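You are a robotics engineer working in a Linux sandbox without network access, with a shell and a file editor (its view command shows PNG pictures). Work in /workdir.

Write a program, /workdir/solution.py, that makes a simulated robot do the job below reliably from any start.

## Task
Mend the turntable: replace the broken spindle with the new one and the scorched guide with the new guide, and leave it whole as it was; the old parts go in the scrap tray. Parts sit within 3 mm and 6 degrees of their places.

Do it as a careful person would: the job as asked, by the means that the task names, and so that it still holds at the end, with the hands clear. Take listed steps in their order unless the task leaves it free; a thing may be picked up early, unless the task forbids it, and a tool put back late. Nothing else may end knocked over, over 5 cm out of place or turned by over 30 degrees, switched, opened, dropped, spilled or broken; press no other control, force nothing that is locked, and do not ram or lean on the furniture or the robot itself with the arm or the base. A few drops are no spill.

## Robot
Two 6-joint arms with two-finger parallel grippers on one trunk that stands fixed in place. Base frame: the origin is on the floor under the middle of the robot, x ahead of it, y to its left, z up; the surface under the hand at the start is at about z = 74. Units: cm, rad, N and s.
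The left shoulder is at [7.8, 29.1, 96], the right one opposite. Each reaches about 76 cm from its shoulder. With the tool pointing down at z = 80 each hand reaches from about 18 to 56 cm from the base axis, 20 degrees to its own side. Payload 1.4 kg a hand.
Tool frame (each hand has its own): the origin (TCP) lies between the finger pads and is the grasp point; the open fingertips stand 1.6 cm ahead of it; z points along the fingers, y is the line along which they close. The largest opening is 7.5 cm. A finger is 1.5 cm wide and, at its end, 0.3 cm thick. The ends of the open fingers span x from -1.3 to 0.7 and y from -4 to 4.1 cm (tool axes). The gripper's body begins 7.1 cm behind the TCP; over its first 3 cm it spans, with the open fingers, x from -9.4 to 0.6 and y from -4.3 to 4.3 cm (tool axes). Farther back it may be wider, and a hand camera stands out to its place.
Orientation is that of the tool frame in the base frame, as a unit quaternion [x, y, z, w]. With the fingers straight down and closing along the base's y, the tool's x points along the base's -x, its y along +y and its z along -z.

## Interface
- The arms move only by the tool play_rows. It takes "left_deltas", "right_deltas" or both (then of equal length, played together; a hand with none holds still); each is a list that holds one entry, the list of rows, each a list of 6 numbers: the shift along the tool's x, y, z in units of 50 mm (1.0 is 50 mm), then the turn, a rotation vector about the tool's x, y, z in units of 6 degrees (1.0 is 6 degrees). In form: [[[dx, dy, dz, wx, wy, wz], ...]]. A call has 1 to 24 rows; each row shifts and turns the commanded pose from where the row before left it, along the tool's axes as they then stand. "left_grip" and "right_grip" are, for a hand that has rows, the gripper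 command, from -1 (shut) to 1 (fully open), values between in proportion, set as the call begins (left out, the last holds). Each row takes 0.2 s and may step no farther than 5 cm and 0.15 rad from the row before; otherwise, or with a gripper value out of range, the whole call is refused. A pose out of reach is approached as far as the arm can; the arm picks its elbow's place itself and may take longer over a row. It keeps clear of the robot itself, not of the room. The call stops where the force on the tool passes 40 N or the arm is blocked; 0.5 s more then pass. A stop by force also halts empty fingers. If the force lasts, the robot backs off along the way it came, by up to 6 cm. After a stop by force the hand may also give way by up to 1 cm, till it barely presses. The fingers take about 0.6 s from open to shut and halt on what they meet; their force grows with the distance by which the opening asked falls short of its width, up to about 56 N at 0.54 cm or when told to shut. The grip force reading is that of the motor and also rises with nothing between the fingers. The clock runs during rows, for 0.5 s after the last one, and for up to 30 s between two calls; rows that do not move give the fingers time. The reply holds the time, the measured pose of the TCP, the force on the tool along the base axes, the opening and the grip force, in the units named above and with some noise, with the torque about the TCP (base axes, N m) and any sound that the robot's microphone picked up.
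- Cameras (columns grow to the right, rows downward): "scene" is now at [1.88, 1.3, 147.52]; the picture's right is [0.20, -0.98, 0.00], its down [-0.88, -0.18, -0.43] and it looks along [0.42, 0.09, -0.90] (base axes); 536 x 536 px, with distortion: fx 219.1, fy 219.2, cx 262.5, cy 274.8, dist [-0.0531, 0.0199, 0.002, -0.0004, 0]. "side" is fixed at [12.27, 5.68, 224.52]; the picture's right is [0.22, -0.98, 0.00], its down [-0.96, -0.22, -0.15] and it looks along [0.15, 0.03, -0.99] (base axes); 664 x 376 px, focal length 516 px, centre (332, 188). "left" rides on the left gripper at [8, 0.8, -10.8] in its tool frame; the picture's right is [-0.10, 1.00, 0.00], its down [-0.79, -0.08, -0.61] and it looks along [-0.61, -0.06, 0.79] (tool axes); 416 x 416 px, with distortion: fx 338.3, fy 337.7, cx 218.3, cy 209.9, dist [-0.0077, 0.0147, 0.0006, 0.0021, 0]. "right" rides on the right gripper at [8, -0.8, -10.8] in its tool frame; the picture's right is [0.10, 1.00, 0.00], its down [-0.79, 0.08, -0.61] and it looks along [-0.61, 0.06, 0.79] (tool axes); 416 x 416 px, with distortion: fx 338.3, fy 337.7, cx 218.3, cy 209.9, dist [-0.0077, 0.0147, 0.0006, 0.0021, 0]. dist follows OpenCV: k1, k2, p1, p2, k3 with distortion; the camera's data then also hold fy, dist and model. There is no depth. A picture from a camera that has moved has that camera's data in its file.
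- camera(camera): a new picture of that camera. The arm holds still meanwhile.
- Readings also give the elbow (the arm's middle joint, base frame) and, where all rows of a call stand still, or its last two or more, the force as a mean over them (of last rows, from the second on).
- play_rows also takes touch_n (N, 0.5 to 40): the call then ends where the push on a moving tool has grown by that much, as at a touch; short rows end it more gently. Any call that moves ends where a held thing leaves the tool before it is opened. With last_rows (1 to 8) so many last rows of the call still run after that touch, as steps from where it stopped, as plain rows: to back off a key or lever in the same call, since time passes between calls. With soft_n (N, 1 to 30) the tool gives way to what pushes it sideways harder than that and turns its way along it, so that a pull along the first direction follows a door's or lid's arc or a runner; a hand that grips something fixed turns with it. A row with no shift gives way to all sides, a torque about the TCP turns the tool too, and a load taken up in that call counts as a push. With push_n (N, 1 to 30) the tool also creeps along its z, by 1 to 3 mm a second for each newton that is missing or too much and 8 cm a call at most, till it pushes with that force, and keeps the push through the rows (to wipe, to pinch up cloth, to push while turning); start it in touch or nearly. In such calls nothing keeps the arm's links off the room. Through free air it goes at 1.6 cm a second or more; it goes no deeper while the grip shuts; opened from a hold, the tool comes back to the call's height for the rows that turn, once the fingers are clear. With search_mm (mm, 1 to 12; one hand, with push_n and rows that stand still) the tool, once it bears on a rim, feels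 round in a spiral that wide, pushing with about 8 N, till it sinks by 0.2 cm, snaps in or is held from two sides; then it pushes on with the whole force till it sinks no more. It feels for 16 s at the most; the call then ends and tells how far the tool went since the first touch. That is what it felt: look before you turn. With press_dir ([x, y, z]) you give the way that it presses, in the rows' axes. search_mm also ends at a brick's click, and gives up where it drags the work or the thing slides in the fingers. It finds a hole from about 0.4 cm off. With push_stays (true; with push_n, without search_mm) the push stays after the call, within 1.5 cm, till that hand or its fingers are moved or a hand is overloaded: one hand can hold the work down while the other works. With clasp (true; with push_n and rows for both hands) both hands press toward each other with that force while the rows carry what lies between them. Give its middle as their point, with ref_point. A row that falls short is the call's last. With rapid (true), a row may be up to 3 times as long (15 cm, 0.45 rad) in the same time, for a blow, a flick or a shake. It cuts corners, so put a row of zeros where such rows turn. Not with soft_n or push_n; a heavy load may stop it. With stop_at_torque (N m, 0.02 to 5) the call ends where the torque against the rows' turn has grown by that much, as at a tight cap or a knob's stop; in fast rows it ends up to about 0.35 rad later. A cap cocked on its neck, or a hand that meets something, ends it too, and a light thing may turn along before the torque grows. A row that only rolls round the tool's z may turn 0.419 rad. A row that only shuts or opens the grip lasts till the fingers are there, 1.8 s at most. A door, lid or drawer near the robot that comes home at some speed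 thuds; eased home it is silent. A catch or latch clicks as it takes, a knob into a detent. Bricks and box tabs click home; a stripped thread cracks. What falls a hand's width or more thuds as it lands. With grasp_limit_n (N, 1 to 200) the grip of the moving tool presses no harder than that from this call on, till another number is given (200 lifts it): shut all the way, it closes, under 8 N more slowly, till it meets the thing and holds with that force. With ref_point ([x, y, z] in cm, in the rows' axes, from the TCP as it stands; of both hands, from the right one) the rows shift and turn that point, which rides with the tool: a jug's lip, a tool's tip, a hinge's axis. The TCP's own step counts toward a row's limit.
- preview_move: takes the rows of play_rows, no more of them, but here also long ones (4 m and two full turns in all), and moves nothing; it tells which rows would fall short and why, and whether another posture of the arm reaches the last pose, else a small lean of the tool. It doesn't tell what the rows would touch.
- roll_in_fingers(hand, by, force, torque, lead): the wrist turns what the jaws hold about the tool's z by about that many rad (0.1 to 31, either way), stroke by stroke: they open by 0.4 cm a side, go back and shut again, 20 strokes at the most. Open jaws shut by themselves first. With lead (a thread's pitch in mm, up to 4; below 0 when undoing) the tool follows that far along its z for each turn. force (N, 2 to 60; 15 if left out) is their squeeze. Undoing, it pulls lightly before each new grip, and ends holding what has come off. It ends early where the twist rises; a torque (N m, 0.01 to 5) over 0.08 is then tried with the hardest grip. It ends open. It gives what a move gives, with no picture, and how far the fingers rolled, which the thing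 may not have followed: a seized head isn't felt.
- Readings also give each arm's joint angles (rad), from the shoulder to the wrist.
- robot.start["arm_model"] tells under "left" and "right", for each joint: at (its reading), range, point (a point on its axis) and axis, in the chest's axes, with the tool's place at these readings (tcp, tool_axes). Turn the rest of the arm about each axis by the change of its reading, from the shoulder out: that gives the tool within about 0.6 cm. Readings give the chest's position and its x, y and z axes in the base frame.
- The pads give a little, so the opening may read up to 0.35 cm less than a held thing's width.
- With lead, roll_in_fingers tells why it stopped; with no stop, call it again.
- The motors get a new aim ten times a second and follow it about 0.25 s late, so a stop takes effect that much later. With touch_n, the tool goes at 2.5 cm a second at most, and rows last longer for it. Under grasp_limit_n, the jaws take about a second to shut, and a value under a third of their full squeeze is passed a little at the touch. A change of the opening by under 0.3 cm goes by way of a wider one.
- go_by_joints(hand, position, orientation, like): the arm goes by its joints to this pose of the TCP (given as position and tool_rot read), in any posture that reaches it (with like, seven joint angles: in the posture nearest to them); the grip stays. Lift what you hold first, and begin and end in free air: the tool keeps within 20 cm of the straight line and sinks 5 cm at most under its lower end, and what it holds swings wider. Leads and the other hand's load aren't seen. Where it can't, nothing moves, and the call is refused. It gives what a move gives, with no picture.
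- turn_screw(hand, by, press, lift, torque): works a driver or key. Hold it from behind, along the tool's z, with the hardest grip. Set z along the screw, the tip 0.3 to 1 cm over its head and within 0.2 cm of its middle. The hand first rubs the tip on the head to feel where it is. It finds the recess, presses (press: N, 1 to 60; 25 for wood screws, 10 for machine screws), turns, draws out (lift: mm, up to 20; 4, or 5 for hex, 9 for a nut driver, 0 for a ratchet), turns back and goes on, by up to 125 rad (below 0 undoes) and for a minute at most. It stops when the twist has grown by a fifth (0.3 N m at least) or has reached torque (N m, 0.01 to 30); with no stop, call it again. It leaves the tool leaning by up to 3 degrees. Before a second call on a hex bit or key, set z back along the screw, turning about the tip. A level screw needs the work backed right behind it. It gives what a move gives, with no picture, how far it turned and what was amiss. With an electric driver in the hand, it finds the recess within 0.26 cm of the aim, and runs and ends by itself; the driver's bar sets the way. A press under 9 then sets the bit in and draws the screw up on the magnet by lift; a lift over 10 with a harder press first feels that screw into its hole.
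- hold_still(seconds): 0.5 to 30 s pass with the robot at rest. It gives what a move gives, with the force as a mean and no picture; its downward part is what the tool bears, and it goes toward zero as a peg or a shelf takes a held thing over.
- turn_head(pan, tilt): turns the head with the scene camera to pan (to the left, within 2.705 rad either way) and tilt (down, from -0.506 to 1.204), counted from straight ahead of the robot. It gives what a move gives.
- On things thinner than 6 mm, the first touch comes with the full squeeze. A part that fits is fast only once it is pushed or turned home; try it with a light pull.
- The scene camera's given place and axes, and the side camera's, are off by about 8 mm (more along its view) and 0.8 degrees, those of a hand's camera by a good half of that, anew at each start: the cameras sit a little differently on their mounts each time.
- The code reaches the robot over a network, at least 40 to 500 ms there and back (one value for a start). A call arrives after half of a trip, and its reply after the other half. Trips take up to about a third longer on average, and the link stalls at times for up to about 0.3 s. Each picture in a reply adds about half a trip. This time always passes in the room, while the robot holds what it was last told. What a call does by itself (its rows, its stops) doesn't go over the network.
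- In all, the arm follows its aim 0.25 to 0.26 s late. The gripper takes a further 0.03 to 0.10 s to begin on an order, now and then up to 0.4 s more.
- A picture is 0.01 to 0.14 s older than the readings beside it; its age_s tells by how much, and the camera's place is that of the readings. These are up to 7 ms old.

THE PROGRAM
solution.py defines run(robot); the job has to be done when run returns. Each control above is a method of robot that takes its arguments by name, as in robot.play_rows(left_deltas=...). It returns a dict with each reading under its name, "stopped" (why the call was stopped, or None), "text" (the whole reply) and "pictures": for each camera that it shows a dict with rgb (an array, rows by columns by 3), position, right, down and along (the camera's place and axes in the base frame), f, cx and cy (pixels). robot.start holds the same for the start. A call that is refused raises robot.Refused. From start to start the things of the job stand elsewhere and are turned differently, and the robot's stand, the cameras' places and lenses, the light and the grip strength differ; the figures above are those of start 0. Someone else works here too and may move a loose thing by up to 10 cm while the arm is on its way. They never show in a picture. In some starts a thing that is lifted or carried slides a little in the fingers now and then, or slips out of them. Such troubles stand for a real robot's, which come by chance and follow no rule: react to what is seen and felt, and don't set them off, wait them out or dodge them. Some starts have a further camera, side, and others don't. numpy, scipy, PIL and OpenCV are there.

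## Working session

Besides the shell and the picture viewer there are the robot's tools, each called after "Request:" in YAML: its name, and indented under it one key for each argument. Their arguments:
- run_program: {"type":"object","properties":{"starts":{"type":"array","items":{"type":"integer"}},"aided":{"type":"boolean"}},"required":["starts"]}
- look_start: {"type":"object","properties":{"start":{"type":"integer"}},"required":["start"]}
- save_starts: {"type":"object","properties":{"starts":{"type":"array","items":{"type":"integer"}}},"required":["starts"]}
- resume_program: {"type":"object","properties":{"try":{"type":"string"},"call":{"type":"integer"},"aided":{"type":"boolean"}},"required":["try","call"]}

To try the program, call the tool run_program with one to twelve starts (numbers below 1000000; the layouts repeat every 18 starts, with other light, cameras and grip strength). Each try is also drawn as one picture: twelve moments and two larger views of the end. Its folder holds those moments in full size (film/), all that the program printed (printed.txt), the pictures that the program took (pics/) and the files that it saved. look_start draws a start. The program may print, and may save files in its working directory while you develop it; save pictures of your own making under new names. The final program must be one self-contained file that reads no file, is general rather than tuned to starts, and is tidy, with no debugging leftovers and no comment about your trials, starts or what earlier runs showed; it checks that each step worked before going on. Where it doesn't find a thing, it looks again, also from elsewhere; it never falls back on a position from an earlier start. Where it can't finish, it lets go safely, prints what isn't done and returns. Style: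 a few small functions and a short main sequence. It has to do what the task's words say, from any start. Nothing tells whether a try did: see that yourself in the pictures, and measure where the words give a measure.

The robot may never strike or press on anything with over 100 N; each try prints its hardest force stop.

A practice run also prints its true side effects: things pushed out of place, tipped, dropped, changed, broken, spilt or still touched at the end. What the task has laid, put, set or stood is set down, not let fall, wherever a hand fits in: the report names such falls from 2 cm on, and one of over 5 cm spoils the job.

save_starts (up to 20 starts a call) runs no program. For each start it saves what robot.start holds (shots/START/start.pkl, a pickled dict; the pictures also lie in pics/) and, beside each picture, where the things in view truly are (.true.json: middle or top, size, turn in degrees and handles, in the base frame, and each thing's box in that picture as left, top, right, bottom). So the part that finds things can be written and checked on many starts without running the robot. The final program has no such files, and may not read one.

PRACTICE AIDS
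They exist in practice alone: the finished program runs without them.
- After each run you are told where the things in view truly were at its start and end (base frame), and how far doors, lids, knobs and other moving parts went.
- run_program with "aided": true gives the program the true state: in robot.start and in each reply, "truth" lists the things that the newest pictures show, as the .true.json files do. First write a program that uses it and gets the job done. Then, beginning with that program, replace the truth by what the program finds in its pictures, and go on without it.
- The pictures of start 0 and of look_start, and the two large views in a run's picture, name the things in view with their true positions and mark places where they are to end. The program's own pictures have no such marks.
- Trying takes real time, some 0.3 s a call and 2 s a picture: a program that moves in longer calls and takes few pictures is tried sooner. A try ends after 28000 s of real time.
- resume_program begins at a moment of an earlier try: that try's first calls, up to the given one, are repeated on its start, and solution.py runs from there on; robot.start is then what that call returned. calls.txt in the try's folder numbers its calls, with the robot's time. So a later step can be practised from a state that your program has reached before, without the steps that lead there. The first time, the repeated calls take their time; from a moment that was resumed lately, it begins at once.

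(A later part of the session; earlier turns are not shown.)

View /workdir/runs/094_start310023/film.png

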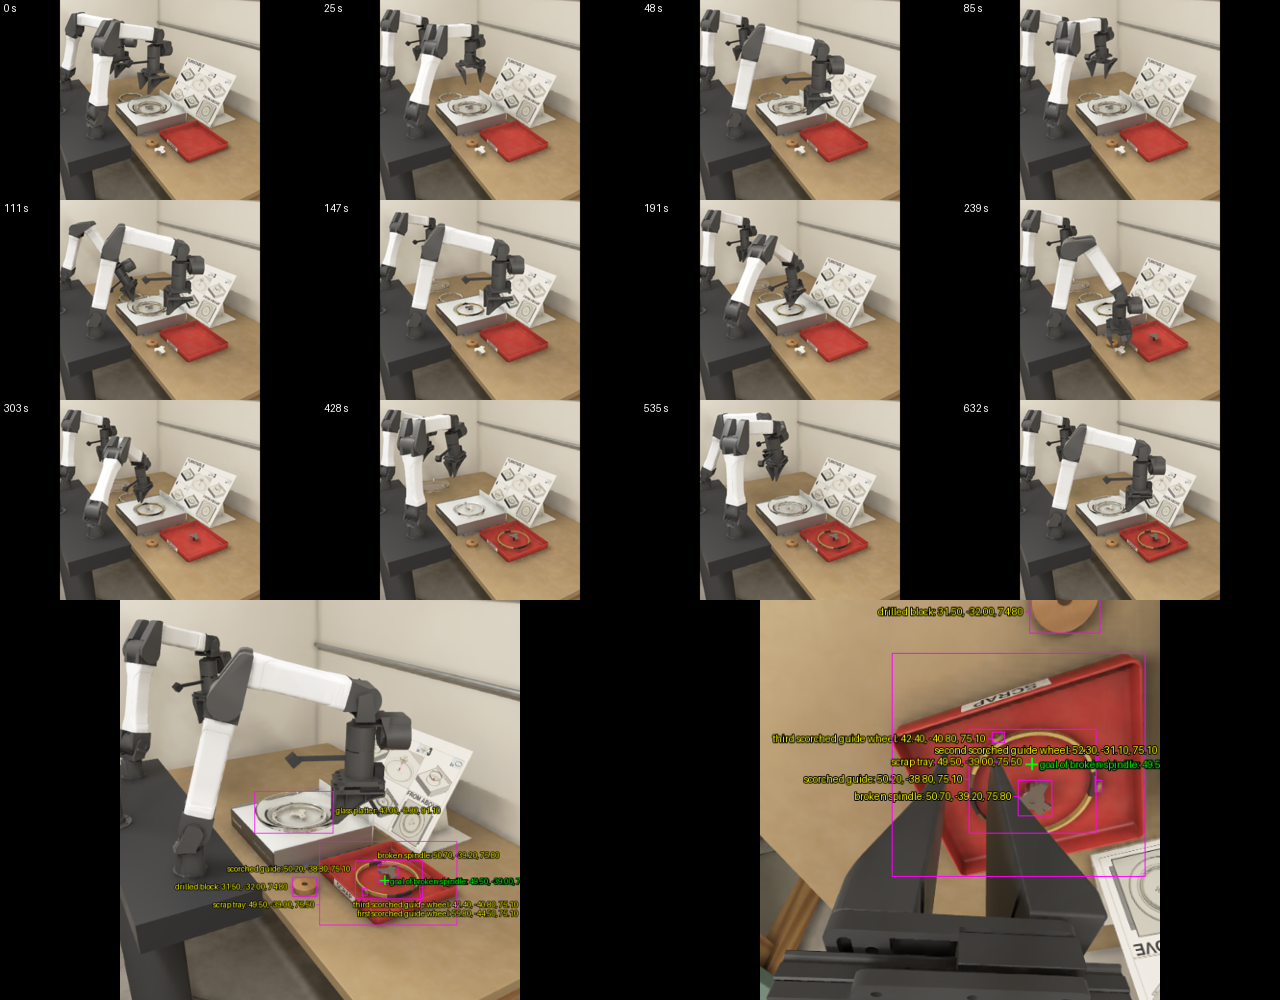

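View /workdir/runs/094_start310024/film.png

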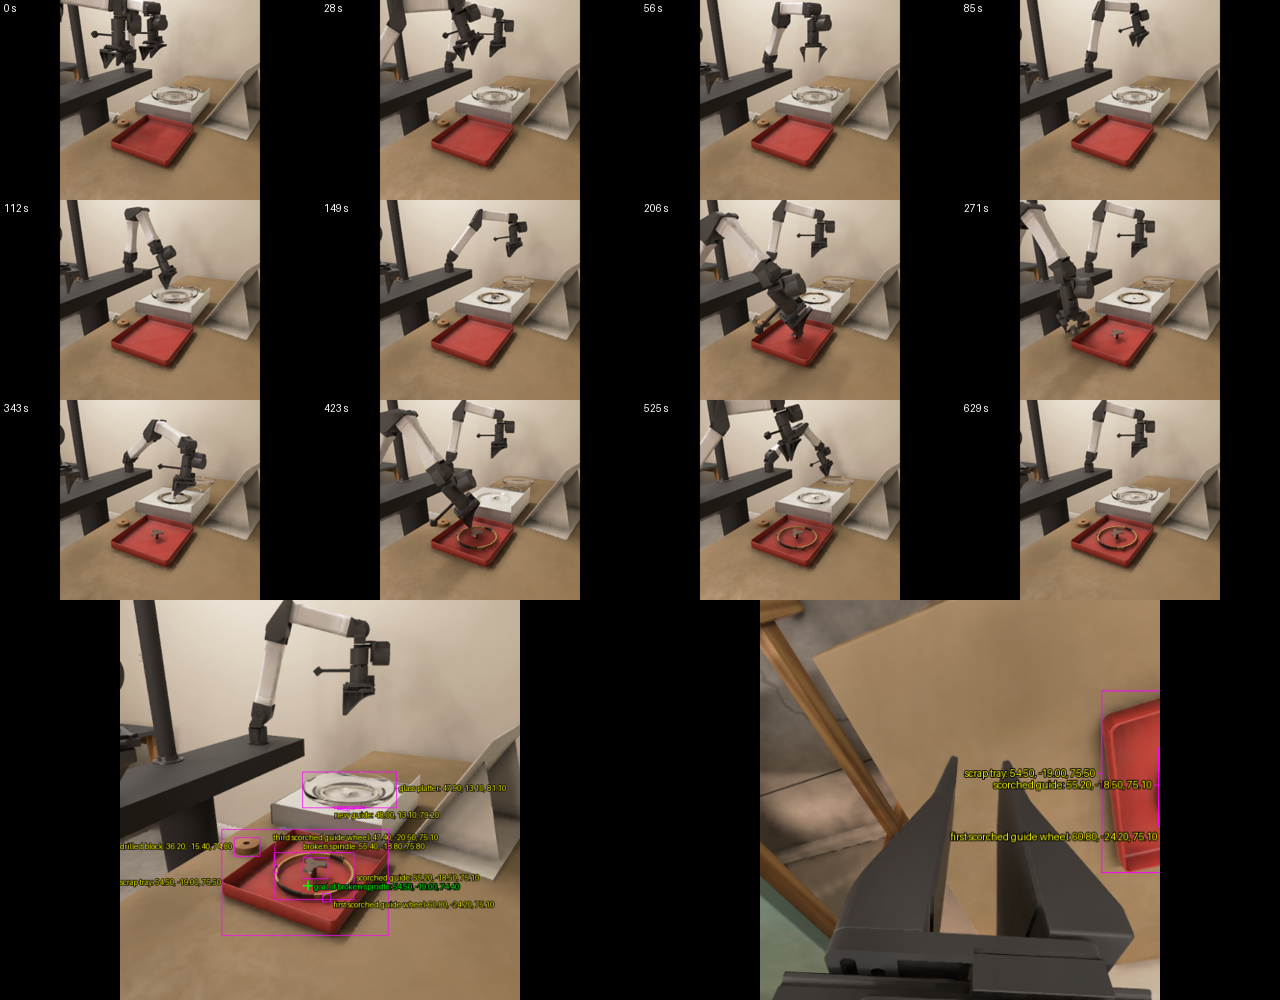

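```bash
cd /workdir && for s in 310016 310018 310023 310024; do echo "== $s"; cat runs/094_start$s/printed.txt; ls runs/094_start$s; ls runs/094_start$s/pics | grep png | wc -l; done; cat dev/mo.py
```

```text
== 310016
new spindle: it does not go home; trying again
The turntable is mended.
calls.txt
film
film.png
pics
printed.txt
solution.py
92
== 310018
scorched guide: it is not between the fingers; trying again
scorched guide: it is not between the fingers; trying again
The turntable is mended.
calls.txt
film
film.png
pics
printed.txt
solution.py
86
== 310023
The turntable is mended.
calls.txt
film
film.png
pics
printed.txt
solution.py
76
== 310024
The turntable is mended.
calls.txt
film
film.png
pics
printed.txt
solution.py
76
"""montage of a run's own pictures: RUN first last [scale cols]"""
import sys,glob,cv2,numpy as np,os
d='/workdir/runs/'+sys.argv[1];a,b=int(sys.argv[2]),int(sys.argv[3]);s=float(sys.argv[4]) if len(sys.argv)>4 else .6;c=int(sys.argv[5]) if len(sys.argv)>5 else 5
ims=[]
for f in sorted(glob.glob(d+'/pics/*.png')):
    n=os.path.basename(f)
    if a<=int(n[:3])<=b:
        im=cv2.resize(cv2.imread(f),(int(416*s),)*2,interpolation=cv2.INTER_AREA);cv2.putText(im,n[:-4],(3,14),0,.5,(0,255,255),1);ims.append(im)
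while len(ims)%c: ims.append(0*ims[0])
cv2.imwrite('/workdir/v/a.png',np.vstack([np.hstack(ims[i:i+c]) for i in range(0,len(ims),c)]))
```

Request:
run_program:
  starts: [310025,310026,310027,310028,310029,310030,310031,310032,310033,310034,310035,310036]

```text
start 310025: the program ran to its end; ended at 561 s after 309 calls; force stops 0; side effects: none; picture: runs/095_start310025/film.png
truly, at the start (base frame, cm): new guide middle [34.9, 40.6, 74.7], turned -69.0 degrees; glass platter middle [43.0, 8.0, 81.1], turned -90.0 degrees; new spindle middle [30.0, -24.4, 75.4], turned 149.0 degrees; scrap top [49.5, -24.0, 74.4], turned -90.0 degrees; drilled block middle [33.0, -22.5, 74.8], turned -101.0 degrees; first new guide wheel middle [37.8, 33.2, 74.7], turned to 0.0 degrees (shut 0.0, open 360.0); scrap tray middle [49.5, -24.0, 75.5], turned -90.0 degrees
truly, at the end (base frame, cm): new guide middle [43.0, 8.1, 79.2], turned -40.0 degrees; glass platter middle [42.9, 8.0, 81.1], turned -92.0 degrees; new spindle middle [43.0, 7.8, 79.0], turned -89.0 degrees; broken spindle middle [50.2, -23.7, 75.8], turned -89.0 degrees; scorched guide middle [49.7, -23.9, 75.1], turned -45.0 degrees; scrap top [49.5, -24.0, 74.4], turned -90.0 degrees; third scorched guide wheel middle [42.0, -25.9, 75.1], turned to -28.6 degrees (shut 0.0, open 360.0); drilled block middle [33.0, -22.5, 74.8], turned -101.0 degrees; scrap tray middle [49.5, -24.0, 75.5], turned -90.0 degrees; first scorched guide wheel middle [55.3, -29.6, 75.1], turned to 6.0 degrees (shut 0.0, open 360.0); second scorched guide wheel middle [51.8, -16.2, 75.1], turned to 7.6 degrees (shut 0.0, open 360.0)
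truly, parts that move: first new guide wheel turns from 0 (shut) to 360 (open) degrees: 0 at the start, 0 to 0.3 on the way, 0.2 at the end; third new guide wheel turns from 0 (shut) to 360 (open) degrees: -0 at the start, -0 to 1.1 on the way, 0.8 at the end; second new guide wheel turns from 0 (shut) to 360 (open) degrees: -0 at the start, -1.7 to 0.4 on the way, 0.4 at the end; third scorched guide wheel turns from 0 (shut) to 360 (open) degrees: -27.9 at the start, -28.6 to -27.9 on the way, -28.6 at the end; second scorched guide wheel turns from 0 (shut) to 360 (open) degrees: 8.5 at the start, 7.6 to 10 on the way, 7.6 at the end; first scorched guide wheel turns from 0 (shut) to 360 (open) degrees: 3.7 at the start, 3.7 to 6 on the way, 6 at the end
The turntable is mended.

start 310026: the program ran to its end; ended at 565 s after 321 calls; force stops 0; side effects: none; picture: runs/095_start310026/film.png
truly, at the start (base frame, cm): new guide middle [41.6, 25.2, 74.7], turned -82.0 degrees; glass platter middle [48.0, -7.0, 81.1], turned -90.0 degrees; new spindle middle [29.2, -25.8, 75.4], turned -58.0 degrees; scorched guide middle [48.0, -7.0, 79.2], turned -40.0 degrees; scrap top [54.5, -39.0, 74.4], turned -90.0 degrees; drilled block middle [36.5, -32.0, 74.8], turned -90.0 degrees; first new guide wheel middle [42.8, 17.3, 74.7], turned to 0.0 degrees (shut 0.0, open 360.0); scrap tray middle [54.5, -39.0, 75.5], turned -90.0 degrees
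truly, at the end (base frame, cm): new guide middle [48.0, -6.9, 79.2], turned -40.0 degrees; glass platter middle [47.9, -6.8, 81.1], turned -89.0 degrees; new spindle middle [48.0, -7.2, 79.0], turned -91.0 degrees; broken spindle middle [55.4, -39.4, 75.8], turned -94.0 degrees; scorched guide middle [55.1, -38.6, 75.1], turned -45.0 degrees; scrap top [54.5, -39.0, 74.4], turned -90.0 degrees; drilled block middle [36.5, -32.0, 74.8], turned -90.0 degrees; third scorched guide wheel middle [47.4, -40.7, 75.1], turned to -9.6 degrees (shut 0.0, open 360.0); scrap tray middle [54.5, -39.0, 75.5], turned -90.0 degrees; second scorched guide wheel middle [57.2, -30.9, 75.1], turned to 0.6 degrees (shut 0.0, open 360.0); first scorched guide wheel middle [60.8, -44.3, 75.1], turned to 5.5 degrees (shut 0.0, open 360.0)
truly, parts that move: first new guide wheel turns from 0 (shut) to 360 (open) degrees: 0 at the start, -0.1 to 1.1 on the way, 1.1 at the end; second new guide wheel turns from 0 (shut) to 360 (open) degrees: -0 at the start, -2.9 to -0 on the way, -2.7 at the end; third new guide wheel turns from 0 (shut) to 360 (open) degrees: -0 at the start, -0 to 2.4 on the way, 2.4 at the end; third scorched guide wheel turns from 0 (shut) to 360 (open) degrees: -7.1 at the start, -9.6 to -7.1 on the way, -9.6 at the end; first scorched guide wheel turns from 0 (shut) to 360 (open) degrees: 4.5 at the start, 4.5 to 5.5 on the way, 5.5 at the end; second scorched guide wheel turns from 0 (shut) to 360 (open) degrees: -6.2 at the start, -6.2 to 0.6 on the way, 0.6 at the end
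The turntable is mended.

start 310027: the program ran to its end; ended at 612 s after 283 calls; force stops 0; side effects: none; picture: runs/095_start310027/film.png
truly, at the start (base frame, cm): new guide middle [42.5, 39.4, 74.7], turned -57.0 degrees; glass platter middle [43.0, 8.0, 81.1], turned -90.0 degrees; new spindle middle [26.0, -16.7, 75.4], turned 6.0 degrees; scrap top [49.5, -24.0, 74.4], turned -90.0 degrees; drilled block middle [31.5, -17.0, 74.8], turned -90.0 degrees; third new guide wheel middle [34.5, 39.0, 74.7], turned to -0.0 degrees (shut 0.0, open 360.0); scrap tray middle [49.5, -24.0, 75.5], turned -90.0 degrees
truly, at the end (base frame, cm): new guide middle [42.9, 8.0, 79.2], turned -40.0 degrees; glass platter middle [42.9, 7.9, 81.1], turned -100.0 degrees; new spindle middle [43.0, 7.8, 79.0], turned -91.0 degrees; broken spindle middle [50.2, -24.2, 75.8], turned -89.0 degrees; scorched guide middle [49.7, -24.0, 75.1], turned -45.0 degrees; scrap top [49.5, -24.0, 74.4], turned -90.0 degrees; third scorched guide wheel middle [42.0, -26.1, 75.1], turned to 9.6 degrees (shut 0.0, open 360.0); drilled block middle [31.5, -17.0, 74.8], turned -90.0 degrees; scrap tray middle [49.5, -24.0, 75.5], turned -90.0 degrees; first scorched guide wheel middle [55.4, -29.7, 75.1], turned to -0.1 degrees (shut 0.0, open 360.0); second scorched guide wheel middle [51.8, -16.3, 75.1], turned to -16.5 degrees (shut 0.0, open 360.0)
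truly, parts that move: third new guide wheel turns from 0 (shut) to 360 (open) degrees: -0 at the start, -0.4 to -0 on the way, -0.4 at the end; first new guide wheel turns from 0 (shut) to 360 (open) degrees: 0 at the start, 0 to 1.7 on the way, 1.7 at the end; second new guide wheel turns from 0 (shut) to 360 (open) degrees: -0 at the start, -2.6 to -0 on the way, -2.5 at the end; third scorched guide wheel turns from 0 (shut) to 360 (open) degrees: 7.1 at the start, 7.1 to 9.7 on the way, 9.6 at the end; first scorched guide wheel turns from 0 (shut) to 360 (open) degrees: -0.4 at the start, -2.9 to 0.4 on the way, -0.1 at the end; second scorched guide wheel turns from 0 (shut) to 360 (open) degrees: -7.3 at the start, -16.5 to -7.3 on the way, -16.5 at the end
The turntable is mended.

start 310028: the program ran to its end; ended at 676 s after 327 calls; force stops 0; side effects: none; picture: runs/095_start310028/film.png
truly, at the start (base frame, cm): new guide middle [41.1, 33.1, 74.7], turned -84.0 degrees; glass platter middle [43.0, 3.0, 81.1], turned -90.0 degrees; new spindle middle [29.4, -15.5, 75.4], turned 115.0 degrees; scrap top [49.5, -29.0, 74.4], turned -90.0 degrees; drilled block middle [31.5, -22.0, 74.8], turned -90.0 degrees; first new guide wheel middle [41.9, 25.2, 74.7], turned to -0.0 degrees (shut 0.0, open 360.0); scrap tray middle [49.5, -29.0, 75.5], turned -90.0 degrees
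truly, at the end (base frame, cm): new guide middle [43.1, 2.9, 79.2], turned -39.0 degrees; glass platter middle [43.0, 3.0, 81.1], turned -90.0 degrees; new spindle middle [43.0, 2.8, 79.0], turned -90.0 degrees; broken spindle middle [50.6, -29.1, 75.8], turned -93.0 degrees; scorched guide middle [50.2, -28.9, 75.1], turned -45.0 degrees; scrap top [49.5, -29.0, 74.4], turned -90.0 degrees; third scorched guide wheel middle [42.5, -30.9, 75.1], turned to -7.5 degrees (shut 0.0, open 360.0); drilled block middle [31.5, -22.0, 74.8], turned -90.0 degrees; scrap tray middle [49.5, -29.0, 75.5], turned -90.0 degrees; first scorched guide wheel middle [55.9, -34.5, 75.1], turned to 1.9 degrees (shut 0.0, open 360.0); second scorched guide wheel middle [52.3, -21.1, 75.1], turned to 15.3 degrees (shut 0.0, open 360.0)
truly, parts that move: first new guide wheel turns from 0 (shut) to 360 (open) degrees: -0 at the start, -0.1 to 1.4 on the way, 1.4 at the end; third new guide wheel turns from 0 (shut) to 360 (open) degrees: -0 at the start, -0 to 1.2 on the way, 1.2 at the end; second new guide wheel turns from 0 (shut) to 360 (open) degrees: -0 at the start, -0.9 to -0 on the way, -0.9 at the end; third scorched guide wheel turns from 0 (shut) to 360 (open) degrees: -0.5 at the start, -7.5 to -0.5 on the way, -7.5 at the end; first scorched guide wheel turns from 0 (shut) to 360 (open) degrees: 1.1 at the start, 1.1 to 1.9 on the way, 1.9 at the end; second scorched guide wheel turns from 0 (shut) to 360 (open) degrees: 1.7 at the start, 1.7 to 15.3 on the way, 15.3 at the end
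The turntable is mended.

start 310029: the program ran to its end; ended at 555 s after 286 calls; force stops 0; side effects: none; picture: runs/095_start310029/film.png
truly, at the start (base frame, cm): new guide middle [50.5, 33.9, 74.7], turned -65.0 degrees; glass platter middle [48.0, 3.0, 81.1], turned -90.0 degrees; new spindle middle [36.1, -31.6, 75.4], turned 5.0 degrees; scorched guide middle [48.0, 3.0, 79.2], turned -40.0 degrees; scrap top [54.5, -29.0, 74.4], turned -90.0 degrees; drilled block middle [36.5, -22.0, 74.8], turned -90.0 degrees; third new guide wheel middle [42.6, 34.6, 74.7], turned to -0.0 degrees (shut 0.0, open 360.0); scrap tray middle [54.5, -29.0, 75.5], turned -90.0 degrees; second new guide wheel middle [55.2, 40.4, 74.7], turned to -0.0 degrees (shut 0.0, open 360.0)
truly, at the end (base frame, cm): new guide middle [48.0, 3.1, 79.2], turned -40.0 degrees; glass platter middle [48.1, 3.0, 81.1], turned -92.0 degrees; new spindle middle [48.0, 2.8, 79.0], turned -90.0 degrees; broken spindle middle [55.4, -28.9, 75.8], turned -89.0 degrees; scorched guide middle [55.0, -28.8, 75.1], turned -45.0 degrees; scrap top [54.5, -29.0, 74.4], turned -90.0 degrees; third scorched guide wheel middle [47.2, -30.9, 75.1], turned to 7.8 degrees (shut 0.0, open 360.0); drilled block middle [36.5, -22.0, 74.8], turned -90.0 degrees; scrap tray middle [54.5, -29.0, 75.5], turned -90.0 degrees; first scorched guide wheel middle [60.6, -34.5, 75.1], turned to 8.1 degrees (shut 0.0, open 360.0); second scorched guide wheel middle [57.1, -21.1, 75.1], turned to -13.7 degrees (shut 0.0, open 360.0)
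truly, parts that move: third new guide wheel turns from 0 (shut) to 360 (open) degrees: -0 at the start, -0 to 0.8 on the way, 0.8 at the end; second new guide wheel turns from 0 (shut) to 360 (open) degrees: -0 at the start, -2.7 to -0 on the way, -2.5 at the end; first new guide wheel turns from 0 (shut) to 360 (open) degrees: -0 at the start, -1 to -0 on the way, -0.3 at the end; third scorched guide wheel turns from 0 (shut) to 360 (open) degrees: 7.5 at the start, 7.5 to 7.8 on the way, 7.8 at the end; first scorched guide wheel turns from 0 (shut) to 360 (open) degrees: 6.1 at the start, 6.1 to 8.1 on the way, 8.1 at the end; second scorched guide wheel turns from 0 (shut) to 360 (open) degrees: -12.3 at the start, -14.2 to -11.1 on the way, -13.7 at the end
The turntable is mended.

start 310030: the program ran to its end; ended at 545 s after 296 calls; force stops 0; side effects: none; picture: runs/095_start310030/film.png
truly, at the start (base frame, cm): new guide middle [31.8, 44.0, 74.7], turned -80.0 degrees; glass platter middle [38.0, 13.0, 81.1], turned -90.0 degrees; new spindle middle [25.3, -18.6, 75.4], turned 167.0 degrees; scrap top [44.5, -19.0, 74.4], turned -90.0 degrees; drilled block middle [28.1, -14.9, 74.8], turned -100.0 degrees; first new guide wheel middle [33.3, 36.1, 74.7], turned to 0.0 degrees (shut 0.0, open 360.0); scrap tray middle [44.5, -19.0, 75.5], turned -90.0 degrees; leaflet middle [68.6, 10.3, 87.3], turned -93.0 degrees
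truly, at the end (base frame, cm): new guide middle [37.9, 12.9, 79.2], turned -40.0 degrees; glass platter middle [37.9, 13.0, 81.1], turned -89.0 degrees; new spindle middle [38.0, 12.8, 79.0], turned -89.0 degrees; broken spindle middle [45.1, -18.9, 75.8], turned -89.0 degrees; scorched guide middle [44.7, -19.0, 75.1], turned -45.0 degrees; scrap top [44.5, -19.0, 74.4], turned -90.0 degrees; third scorched guide wheel middle [37.0, -21.2, 75.1], turned to -8.1 degrees (shut 0.0, open 360.0); first scorched guide wheel middle [50.4, -24.7, 75.1], turned to 20.0 degrees (shut 0.0, open 360.0); scrap tray middle [44.5, -19.0, 75.5], turned -90.0 degrees; drilled block middle [28.1, -14.9, 74.8], turned -100.0 degrees; second scorched guide wheel middle [46.7, -11.3, 75.1], turned to -9.3 degrees (shut 0.0, open 360.0)
truly, parts that move: first new guide wheel turns from 0 (shut) to 360 (open) degrees: 0 at the start, 0 to 1.3 on the way, 1.3 at the end; third new guide wheel turns from 0 (shut) to 360 (open) degrees: -0 at the start, -1.2 to -0 on the way, -1.2 at the end; second new guide wheel turns from 0 (shut) to 360 (open) degrees: -0 at the start, -0 to 0.7 on the way, 0.6 at the end; third scorched guide wheel turns from 0 (shut) to 360 (open) degrees: -11.5 at the start, -11.5 to -8.1 on the way, -8.1 at the end; first scorched guide wheel turns from 0 (shut) to 360 (open) degrees: 10 at the start, 10 to 20.2 on the way, 20 at the end; second scorched guide wheel turns from 0 (shut) to 360 (open) degrees: -2.4 at the start, -9.3 to -2.4 on the way, -9.3 at the end
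The turntable is mended.

start 310031: the program ran to its end; ended at 556 s after 292 calls; force stops 0; side effects: none; picture: runs/095_start310031/film.png
truly, at the start (base frame, cm): new guide middle [36.5, 46.1, 74.7], turned -64.0 degrees; glass platter middle [43.0, 13.0, 81.1], turned -90.0 degrees; new spindle middle [29.5, -10.4, 75.4], turned -122.0 degrees; scrap top [49.5, -19.0, 74.4], turned -90.0 degrees; drilled block middle [28.6, -14.9, 74.8], turned -85.0 degrees; scrap tray middle [49.5, -19.0, 75.5], turned -90.0 degrees; first new guide wheel middle [39.9, 38.9, 74.7], turned to -0.0 degrees (shut 0.0, open 360.0)
truly, at the end (base frame, cm): new guide middle [42.9, 13.0, 79.2], turned -39.0 degrees; glass platter middle [43.0, 12.8, 81.1], turned -90.0 degrees; new spindle middle [43.0, 12.8, 79.0], turned -91.0 degrees; broken spindle middle [50.5, -18.7, 75.8], turned -89.0 degrees; scorched guide middle [50.0, -18.6, 75.1], turned -45.0 degrees; scrap top [49.5, -19.0, 74.4], turned -90.0 degrees; third scorched guide wheel middle [42.2, -20.7, 75.1], turned to 5.4 degrees (shut 0.0, open 360.0); drilled block middle [28.6, -14.9, 74.8], turned -85.0 degrees; scrap tray middle [49.5, -19.0, 75.5], turned -90.0 degrees; first scorched guide wheel middle [55.6, -24.3, 75.1], turned to 1.4 degrees (shut 0.0, open 360.0); second scorched guide wheel middle [52.1, -10.9, 75.1], turned to -1.1 degrees (shut 0.0, open 360.0)
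truly, parts that move: first new guide wheel turns from 0 (shut) to 360 (open) degrees: -0 at the start, -8.4 to -0 on the way, -5.1 at the end; third new guide wheel turns from 0 (shut) to 360 (open) degrees: -0 at the start, -0.1 to 0.5 on the way, 0.5 at the end; second new guide wheel turns from 0 (shut) to 360 (open) degrees: -0 at the start, -68.1 to -0 on the way, -67.9 at the end; third scorched guide wheel turns from 0 (shut) to 360 (open) degrees: 4.2 at the start, 4.2 to 5.5 on the way, 5.4 at the end; first scorched guide wheel turns from 0 (shut) to 360 (open) degrees: 0 at the start, 0 to 1.4 on the way, 1.4 at the end; second scorched guide wheel turns from 0 (shut) to 360 (open) degrees: -8.5 at the start, -8.5 to -1.1 on the way, -1.1 at the end
broken spindle: the hand is blocked; trying again
The turntable is mended.

start 310032: the program ran to its end; ended at 552 s after 287 calls; force stops 0; side effects: none; picture: runs/095_start310032/film.png
truly, at the start (base frame, cm): new guide middle [32.1, 41.1, 74.7], turned -68.0 degrees; glass platter middle [38.0, 8.0, 81.1], turned -90.0 degrees; new spindle middle [25.0, -9.6, 75.4], turned 23.0 degrees; scrap top [44.5, -24.0, 74.4], turned -90.0 degrees; drilled block middle [26.5, -17.0, 74.8], turned -90.0 degrees; first new guide wheel middle [35.2, 33.7, 74.7], turned to 0.0 degrees (shut 0.0, open 360.0); scrap tray middle [44.5, -24.0, 75.5], turned -90.0 degrees; leaflet middle [70.8, 14.5, 87.3], turned -103.0 degrees
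truly, at the end (base frame, cm): new guide middle [38.0, 8.1, 79.2], turned -40.0 degrees; glass platter middle [38.0, 8.0, 81.1], turned -91.0 degrees; new spindle middle [38.0, 7.8, 79.0], turned -90.0 degrees; broken spindle middle [45.4, -24.4, 75.8], turned -93.0 degrees; scorched guide middle [45.0, -23.7, 75.1], turned -45.0 degrees; scrap top [44.5, -24.0, 74.4], turned -90.0 degrees; third scorched guide wheel middle [37.3, -25.8, 75.1], turned to -16.1 degrees (shut 0.0, open 360.0); scrap tray middle [44.5, -24.0, 75.5], turned -90.0 degrees; first scorched guide wheel middle [50.6, -29.4, 75.1], turned to -0.3 degrees (shut 0.0, open 360.0); drilled block middle [26.5, -17.0, 74.8], turned -90.0 degrees; second scorched guide wheel middle [47.0, -16.0, 75.1], turned to -4.6 degrees (shut 0.0, open 360.0)
truly, parts that move: first new guide wheel turns from 0 (shut) to 360 (open) degrees: 0 at the start, -0.1 to 0.4 on the way, 0.4 at the end; third new guide wheel turns from 0 (shut) to 360 (open) degrees: -0 at the start, -0 to 0.3 on the way, 0.3 at the end; second new guide wheel turns from 0 (shut) to 360 (open) degrees: -0 at the start, -3 to -0 on the way, -2.7 at the end; third scorched guide wheel turns from 0 (shut) to 360 (open) degrees: -14.8 at the start, -16.1 to -14.8 on the way, -16.1 at the end; first scorched guide wheel turns from 0 (shut) to 360 (open) degrees: -0.3 at the start, -0.3 to -0.3 on the way, -0.3 at the end; second scorched guide wheel turns from 0 (shut) to 360 (open) degrees: -7.8 at the start, -7.8 to -2.4 on the way, -4.6 at the end
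The turntable is mended.

start 310033: the program ran to its end; ended at 622 s after 288 calls; force stops 0; side effects: none; picture: runs/095_start310033/film.png
truly, at the start (base frame, cm): new guide middle [35.4, 44.6, 74.7], turned -94.0 degrees; glass platter middle [38.0, 13.0, 81.1], turned -90.0 degrees; new spindle middle [25.9, -21.1, 75.4], turned -16.0 degrees; scrap top [44.5, -19.0, 74.4], turned -90.0 degrees; drilled block middle [26.5, -12.0, 74.8], turned -90.0 degrees; first new guide wheel middle [34.8, 36.7, 74.7], turned to -0.0 degrees (shut 0.0, open 360.0); scrap tray middle [44.5, -19.0, 75.5], turned -90.0 degrees; second new guide wheel middle [42.6, 48.1, 74.7], turned to -0.0 degrees (shut 0.0, open 360.0)
truly, at the end (base frame, cm): new guide middle [38.0, 13.0, 79.2], turned -40.0 degrees; glass platter middle [37.9, 12.9, 81.1], turned -91.0 degrees; new spindle middle [38.0, 12.8, 79.0], turned -91.0 degrees; broken spindle middle [45.0, -19.0, 75.8], turned -89.0 degrees; scorched guide middle [45.1, -19.1, 75.1], turned -45.0 degrees; scrap top [44.5, -19.0, 74.4], turned -90.0 degrees; third scorched guide wheel middle [37.3, -21.2, 75.1], turned to -15.0 degrees (shut 0.0, open 360.0); first scorched guide wheel middle [50.7, -24.7, 75.1], turned to 3.9 degrees (shut 0.0, open 360.0); scrap tray middle [44.5, -19.0, 75.5], turned -90.0 degrees; drilled block middle [26.5, -12.0, 74.8], turned -90.0 degrees; second scorched guide wheel middle [47.1, -11.4, 75.1], turned to 3.3 degrees (shut 0.0, open 360.0)
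truly, parts that move: first new guide wheel turns from 0 (shut) to 360 (open) degrees: -0 at the start, -0 to 0.8 on the way, 0.8 at the end; second new guide wheel turns from 0 (shut) to 360 (open) degrees: -0 at the start, -1.6 to -0 on the way, -1.6 at the end; third new guide wheel turns from 0 (shut) to 360 (open) degrees: -0 at the start, -0.2 to -0 on the way, -0.2 at the end; third scorched guide wheel turns from 0 (shut) to 360 (open) degrees: -14.3 at the start, -15.2 to -14.3 on the way, -15 at the end; first scorched guide wheel turns from 0 (shut) to 360 (open) degrees: 0.6 at the start, 0.6 to 4 on the way, 3.9 at the end; second scorched guide wheel turns from 0 (shut) to 360 (open) degrees: 5.7 at the start, 3.3 to 5.7 on the way, 3.3 at the end
The turntable is mended.

start 310034: the program ran to its end; ended at 633 s after 342 calls; force stops 0; side effects: none; picture: runs/095_start310034/film.png
truly, at the start (base frame, cm): new guide middle [41.8, 36.5, 74.7], turned -67.0 degrees; glass platter middle [48.0, 3.0, 81.1], turned -90.0 degrees; new spindle middle [34.4, -19.7, 75.4], turned -156.0 degrees; scrap top [54.5, -29.0, 74.4], turned -90.0 degrees; drilled block middle [38.1, -22.5, 74.8], turned -89.0 degrees; first new guide wheel middle [44.9, 29.2, 74.7], turned to 0.0 degrees (shut 0.0, open 360.0); scrap tray middle [54.5, -29.0, 75.5], turned -90.0 degrees
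truly, at the end (base frame, cm): new guide middle [48.0, 3.0, 79.2], turned -40.0 degrees; glass platter middle [47.8, 2.9, 81.1], turned -89.0 degrees; new spindle middle [48.0, 2.8, 79.0], turned -90.0 degrees; broken spindle middle [55.4, -28.9, 75.8], turned -89.0 degrees; scorched guide middle [54.9, -28.9, 75.1], turned -45.0 degrees; scrap top [54.5, -29.0, 74.4], turned -90.0 degrees; third scorched guide wheel middle [47.1, -30.9, 75.1], turned to 14.3 degrees (shut 0.0, open 360.0); drilled block middle [38.1, -22.5, 74.8], turned -89.0 degrees; scrap tray middle [54.5, -29.0, 75.5], turned -90.0 degrees; first scorched guide wheel middle [60.5, -34.6, 75.1], turned to -18.6 degrees (shut 0.0, open 360.0); second scorched guide wheel middle [57.0, -21.2, 75.1], turned to -26.7 degrees (shut 0.0, open 360.0)
truly, parts that move: first new guide wheel turns from 0 (shut) to 360 (open) degrees: 0 at the start, -0.1 to 0 on the way, -0.1 at the end; third new guide wheel turns from 0 (shut) to 360 (open) degrees: -0 at the start, -0 to 1 on the way, 1 at the end; second new guide wheel turns from 0 (shut) to 360 (open) degrees: -0 at the start, -2.8 to -0 on the way, -2.8 at the end; third scorched guide wheel turns from 0 (shut) to 360 (open) degrees: 12.2 at the start, 9.7 to 14.3 on the way, 14.3 at the end; first scorched guide wheel turns from 0 (shut) to 360 (open) degrees: -6.5 at the start, -18.6 to -6.5 on the way, -18.6 at the end; second scorched guide wheel turns from 0 (shut) to 360 (open) degrees: -18.6 at the start, -26.7 to -18.6 on the way, -26.7 at the end
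glass platter: it is not between the fingers; trying again
glass platter: it is not between the fingers; trying again
The turntable is mended.

start 310035: the program ran to its end; ended at 621 s after 328 calls; force stops 0; side effects: none; picture: runs/095_start310035/film.png
truly, at the start (base frame, cm): new guide middle [42.5, 36.9, 74.7], turned -68.0 degrees; glass platter middle [43.0, 3.0, 81.1], turned -90.0 degrees; new spindle middle [28.1, -14.2, 75.4], turned -11.0 degrees; scrap top [49.5, -29.0, 74.4], turned -90.0 degrees; drilled block middle [31.5, -22.0, 74.8], turned -90.0 degrees; first new guide wheel middle [45.5, 29.4, 74.7], turned to -0.0 degrees (shut 0.0, open 360.0); third new guide wheel middle [34.6, 38.0, 74.7], turned to -0.0 degrees (shut 0.0, open 360.0); scrap tray middle [49.5, -29.0, 75.5], turned -90.0 degrees
truly, at the end (base frame, cm): new guide middle [42.9, 3.0, 79.2], turned -35.0 degrees; glass platter middle [42.9, 2.9, 81.1], turned -90.0 degrees; new spindle middle [43.0, 2.8, 79.0], turned -90.0 degrees; broken spindle middle [50.2, -29.5, 75.8], turned -93.0 degrees; scorched guide middle [50.0, -29.0, 75.1], turned -33.0 degrees; scrap top [49.5, -29.0, 74.4], turned -90.0 degrees; third scorched guide wheel middle [42.9, -32.7, 75.1], turned to -81.4 degrees (shut 0.0, open 360.0); drilled block middle [31.5, -22.0, 74.8], turned -90.0 degrees; scrap tray middle [49.5, -29.0, 75.5], turned -90.0 degrees; first scorched guide wheel middle [56.7, -33.4, 75.1], turned to 14.5 degrees (shut 0.0, open 360.0); second scorched guide wheel middle [50.4, -21.0, 75.1], turned to -146.1 degrees (shut 0.0, open 360.0)
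truly, parts that move: first new guide wheel turns from 0 (shut) to 360 (open) degrees: -0 at the start, -1.4 to -0 on the way, -0.6 at the end; third new guide wheel turns from 0 (shut) to 360 (open) degrees: -0 at the start, -0 to 0.6 on the way, 0.6 at the end; second new guide wheel turns from 0 (shut) to 360 (open) degrees: -0 at the start, -0.9 to -0 on the way, -0.8 at the end; third scorched guide wheel turns from 0 (shut) to 360 (open) degrees: -87.8 at the start, -87.8 to -81.4 on the way, -81.4 at the end; first scorched guide wheel turns from 0 (shut) to 360 (open) degrees: 13.1 at the start, 13.1 to 14.5 on the way, 14.5 at the end; second scorched guide wheel turns from 0 (shut) to 360 (open) degrees: -154.3 at the start, -154.3 to -146.1 on the way, -146.1 at the end
glass platter: it is not between the fingers; trying again
The turntable is mended.

start 310036: the program ran to its end; ended at 594 s after 301 calls; force stops 0; side effects: none; picture: runs/095_start310036/film.png
truly, at the start (base frame, cm): new guide middle [52.1, 22.5, 74.7], turned -71.0 degrees; glass platter middle [48.0, -7.0, 81.1], turned -90.0 degrees; new spindle middle [31.6, -26.2, 75.4], turned -121.0 degrees; scorched guide middle [48.0, -7.0, 79.2], turned -40.0 degrees; scrap top [54.5, -39.0, 74.4], turned -90.0 degrees; drilled block middle [36.5, -32.0, 74.8], turned -90.0 degrees; scrap tray middle [54.5, -39.0, 75.5], turned -90.0 degrees; third new guide wheel middle [44.2, 24.1, 74.7], turned to -0.0 degrees (shut 0.0, open 360.0); first new guide wheel middle [54.6, 14.9, 74.7], turned to -0.0 degrees (shut 0.0, open 360.0)
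truly, at the end (base frame, cm): new guide middle [48.0, -7.1, 79.2], turned -40.0 degrees; glass platter middle [48.0, -7.1, 81.1], turned -90.0 degrees; new spindle middle [48.0, -7.2, 79.0], turned -91.0 degrees; broken spindle middle [55.3, -38.9, 75.8], turned -93.0 degrees; scorched guide middle [55.1, -38.5, 75.1], turned -46.0 degrees; scrap top [54.5, -39.0, 74.4], turned -90.0 degrees; drilled block middle [36.5, -32.0, 74.8], turned -90.0 degrees; third scorched guide wheel middle [47.4, -40.5, 75.1], turned to 20.7 degrees (shut 0.0, open 360.0); scrap tray middle [54.5, -39.0, 75.5], turned -90.0 degrees; second scorched guide wheel middle [57.3, -30.8, 75.1], turned to -10.1 degrees (shut 0.0, open 360.0); first scorched guide wheel middle [60.7, -44.3, 75.1], turned to -2.7 degrees (shut 0.0, open 360.0)
truly, parts that move: third new guide wheel turns from 0 (shut) to 360 (open) degrees: -0 at the start, -0 to -0 on the way, -0 at the end; first new guide wheel turns from 0 (shut) to 360 (open) degrees: -0 at the start, -0.6 to 5.3 on the way, 5.3 at the end; second new guide wheel turns from 0 (shut) to 360 (open) degrees: -0 at the start, -4.3 to 0.1 on the way, -4.3 at the end; third scorched guide wheel turns from 0 (shut) to 360 (open) degrees: 14.2 at the start, 14.2 to 20.7 on the way, 20.7 at the end; second scorched guide wheel turns from 0 (shut) to 360 (open) degrees: -18.7 at the start, -18.7 to -10.1 on the way, -10.1 at the end; first scorched guide wheel turns from 0 (shut) to 360 (open) degrees: -4.8 at the start, -4.8 to -2.7 on the way, -2.7 at the end
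The turntable is mended.
```

```bash
cd /workdir && wc -l src/* && cat mk.py && grep -n "^def \|^class " solution.py
```

```text
   17 src/0_head.py
   88 src/a_geometry.py
  238 src/b_fit.py
  101 src/c_shapes.py
   61 src/d_kinematics.py
  109 src/e_belief.py
  197 src/f_arm.py
  149 src/g_bench.py
  266 src/h_things.py
  199 src/i_find.py
  282 src/j_handle.py
  208 src/k_main.py
 1915 total
import sys,glob,pickle,zlib,base64
script=sys.argv[1];out=''.join(open(f).read() for f in sorted(glob.glob('/workdir/src/*.py')))
if script!='final':
    if len(sys.argv)>2:
        out+='CALL0=%s\n'%sys.argv[3]
        f=glob.glob('/workdir/runs/%s*/snaps.pkl'%sys.argv[2])
        if f: out+='SNAP=%r\n'%base64.b64encode(zlib.compress(pickle.load(open(sorted(f)[0],'rb'))[int(sys.argv[3])]))
    out+=''.join(open('/workdir/dev/%s.py'%n).read() for n in ['rec']+script.split('+'))
open('/workdir/solution.py','w').write(out);compile(out,'solution.py','exec')
27:def shift(*xyz):
33:def up(height):
37:def turn(axis, angle):
41:def from_twist(twist):
48:def to_twist(pose):
52:def apply(pose, points):
56:def between(start, end, share):
60:def near(pose, other, cm, degrees):
65:def off_line(point, start, end):
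69:def spins(pose, *degrees):
74:def adjoint(pose):
80:def spread(cm, degrees):
85:def wrap(angle, period=2 * np.pi):
89:def heading(vector):
93:def tilt(pose):
97:def yaw(pose):
101:def circle(radius, z, count=72, start=0.0, end=2 * np.pi):
114:def outline(corners, channel, step=0.5):
126:def joined(*outlines):
130:def only(edges, keep):
134:def sample(image, pixels):
140:def strength(difference):
145:def thinned(eye, edges, step):
154:def silhouette(eye, pieces, channel, step, hiding=()):
177:class Picture:
234:def search_outline(picture, pose, basis, edges, free):
258:def match_edges(picture, edges, pixels, normals, reach, free):
274:def refine_outline(picture, pose, basis, shape, free, state):
292:def fit_outline(picture, pose, covariance, shape, free):
302:def level_grid(centre, reach, cell):
308:def likely_poses(picture, free, shape, rests, centre, reach, cell):
355:def finger_outline(opening):
360:def prism(points, depth):
364:def three(piece):
368:def blank(mask, picture, points, margin=3):
375:def blank_hand(mask, picture, tool, opening, margin=3):
380:def blank_fingers(mask, picture, tool, opening, margin):
391:def box(x, y, z):
395:def cylinder(radius, z):
399:def distances(solids, points):
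407:def corners(solid):
412:def balls(points, radius):
416:def placed(pose, some_balls):
420:def clearance(some_balls, other_balls):
424:def in_sight(eye, points, some_balls):
431:def hand_balls(opening):
454:def joint_frames(angles):
463:def joint_angles(tool):
480:def joint_room(angles):
484:def within_range(angles):
490:def joint_twists(frames):
496:def weight_torques(frames, point, weight):
501:def own_torques(frames):
508:class Belief:
521:class Unknown:
553:class Thing(Unknown):
597:def measure(picture, thing, shape, free):
606:def observe(picture, thing, shape, free):
626:def sweep(start, goal, step):
641:def chord(start, goal, bow):
649:def rows_between(start, goal, pace=1.0):
656:class Arm:
817:class GiveUp(Exception):
821:def sight_line(arm, pose, point):
826:def faces(arm, point, distance):
832:class Bench:
970:def pinch(lean):
976:def radial_grasps(angles, radius, z, leans, opening, widths, slant=0, cost=0.0):
983:def moved(grasps, *poses):
987:def scoops(aside):
993:def glass_rim(eye, z, channel=DARK):
1001:class Base(Thing):
1028:class Tray(Thing):
1038:class Block(Thing):
1046:class Part(Thing):
1081:class Spindle(Part):
1133:class BrokenSpindle(Spindle):
1146:class Guide(Part):
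1172:class ScorchedGuide(Guide):
1180:class Platter(Part):
1236:def merit(match):
1240:def is_sure(match):
1244:def take(picture, thing, match):
1252:class Finder(Bench):
1434:class Retry(Exception):
1438:def need(condition, trouble):
1443:def in_fingers(tool, cm, degrees):
1449:def hand_fits(bench, arm, part, pose, grasp, margin):
1458:def carrying_way(bench, part, plan):
1467:def watching_posts(bench, part, plan):
1482:def ways_to_hold(bench, part, pose, goals, arms, cramped=False):
1500:def make_plan(bench, part, goals, arms, cramped=False):
1505:class Transfer:
1715:class Job(Finder):
1898:def run(robot):
```

```bash
cd /workdir && ls runs/095_start310027/pics | grep png | tr '\n' ' '; echo; tail -70 runs/095_start310027/calls.txt | cut -c1-170
```

```text
000_left.png 000_right.png 000_scene.png 000_side.png 002_left.png 004_right.png 009_left.png 016_right.png 020_right.png 024_right.png 028_right.png 032_right.png 034_right.png 040_left.png 044_left.png 048_left.png 053_left.png 059_right.png 063_left.png 066_left.png 092_left.png 095_right.png 099_right.png 103_right.png 108_right.png 113_right.png 119_right.png 124_right.png 132_right.png 136_right.png 139_right.png 144_right.png 147_right.png 153_right.png 157_right.png 161_right.png 163_right.png 172_right.png 175_right.png 179_right.png 183_right.png 187_right.png 193_right.png 197_right.png 205_right.png 209_right.png 213_left.png 216_left.png 219_left.png 223_right.png 227_left.png 230_left.png 237_left.png 241_right.png 248_left.png 250_right.png 259_right.png 263_left.png 266_right.png 280_right.png 286_right.png 290_right.png 304_right.png 306_right.png 310_left.png 313_left.png 316_left.png 321_right.png 325_right.png 327_right.png 329_right.png 
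214 457.0 s play_rows
215 461.0 s play_rows
216 462.1 s play_rows
217 462.6 s camera
218 468.2 s play_rows
219 471.2 s play_rows
220 472.4 s play_rows
221 472.8 s camera
222 478.7 s play_rows
223 479.8 s play_rows
224 480.2 s camera
225 482.2 s play_rows
226 485.7 s play_rows
227 488.5 s play_rows
228 491.0 s play_rows
229 492.5 s play_rows
230 496.7 s play_rows
231 499.4 s play_rows
232 505.7 s play_rows
233 511.4 s play_rows
234 513.4 s play_rows
235 514.6 s play_rows
236 515.0 s camera
237 519.2 s play_rows
238 521.2 s play_rows
239 522.9 s play_rows
240 524.6 s play_rows
241 525.8 s play_rows
242 526.2 s camera
243 528.5 s play_rows
244 530.3 s play_rows
245 531.5 s play_rows
246 531.9 s camera
247 534.2 s play_rows
248 536.2 s play_rows
249 538.0 s play_rows
250 539.7 s play_rows
251 541.5 s play_rows
252 543.2 s play_rows
253 546.0 s play_rows
254 548.7 s play_rows
255 550.6 s play_rows
256 555.4 s play_rows
257 559.7 s play_rows
258 560.8 s play_rows
259 561.2 s camera
260 562.9 s play_rows
261 563.4 s camera
262 568.5 s play_rows
263 569.6 s play_rows
264 570.1 s camera
265 574.2 s play_rows
266 575.4 s play_rows
267 575.8 s camera
268 582.1 s play_rows
269 583.3 s play_rows
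270 583.7 s camera
271 590.4 s play_rows
272 592.7 s play_rows
273 596.9 s play_rows
274 598.1 s play_rows
275 598.5 s camera
276 602.3 s play_rows
277 603.4 s play_rows
278 603.8 s camera
279 605.4 s play_rows
280 605.8 s camera
281 607.3 s play_rows
282 607.7 s camera
283 611.5 s play_rows
```

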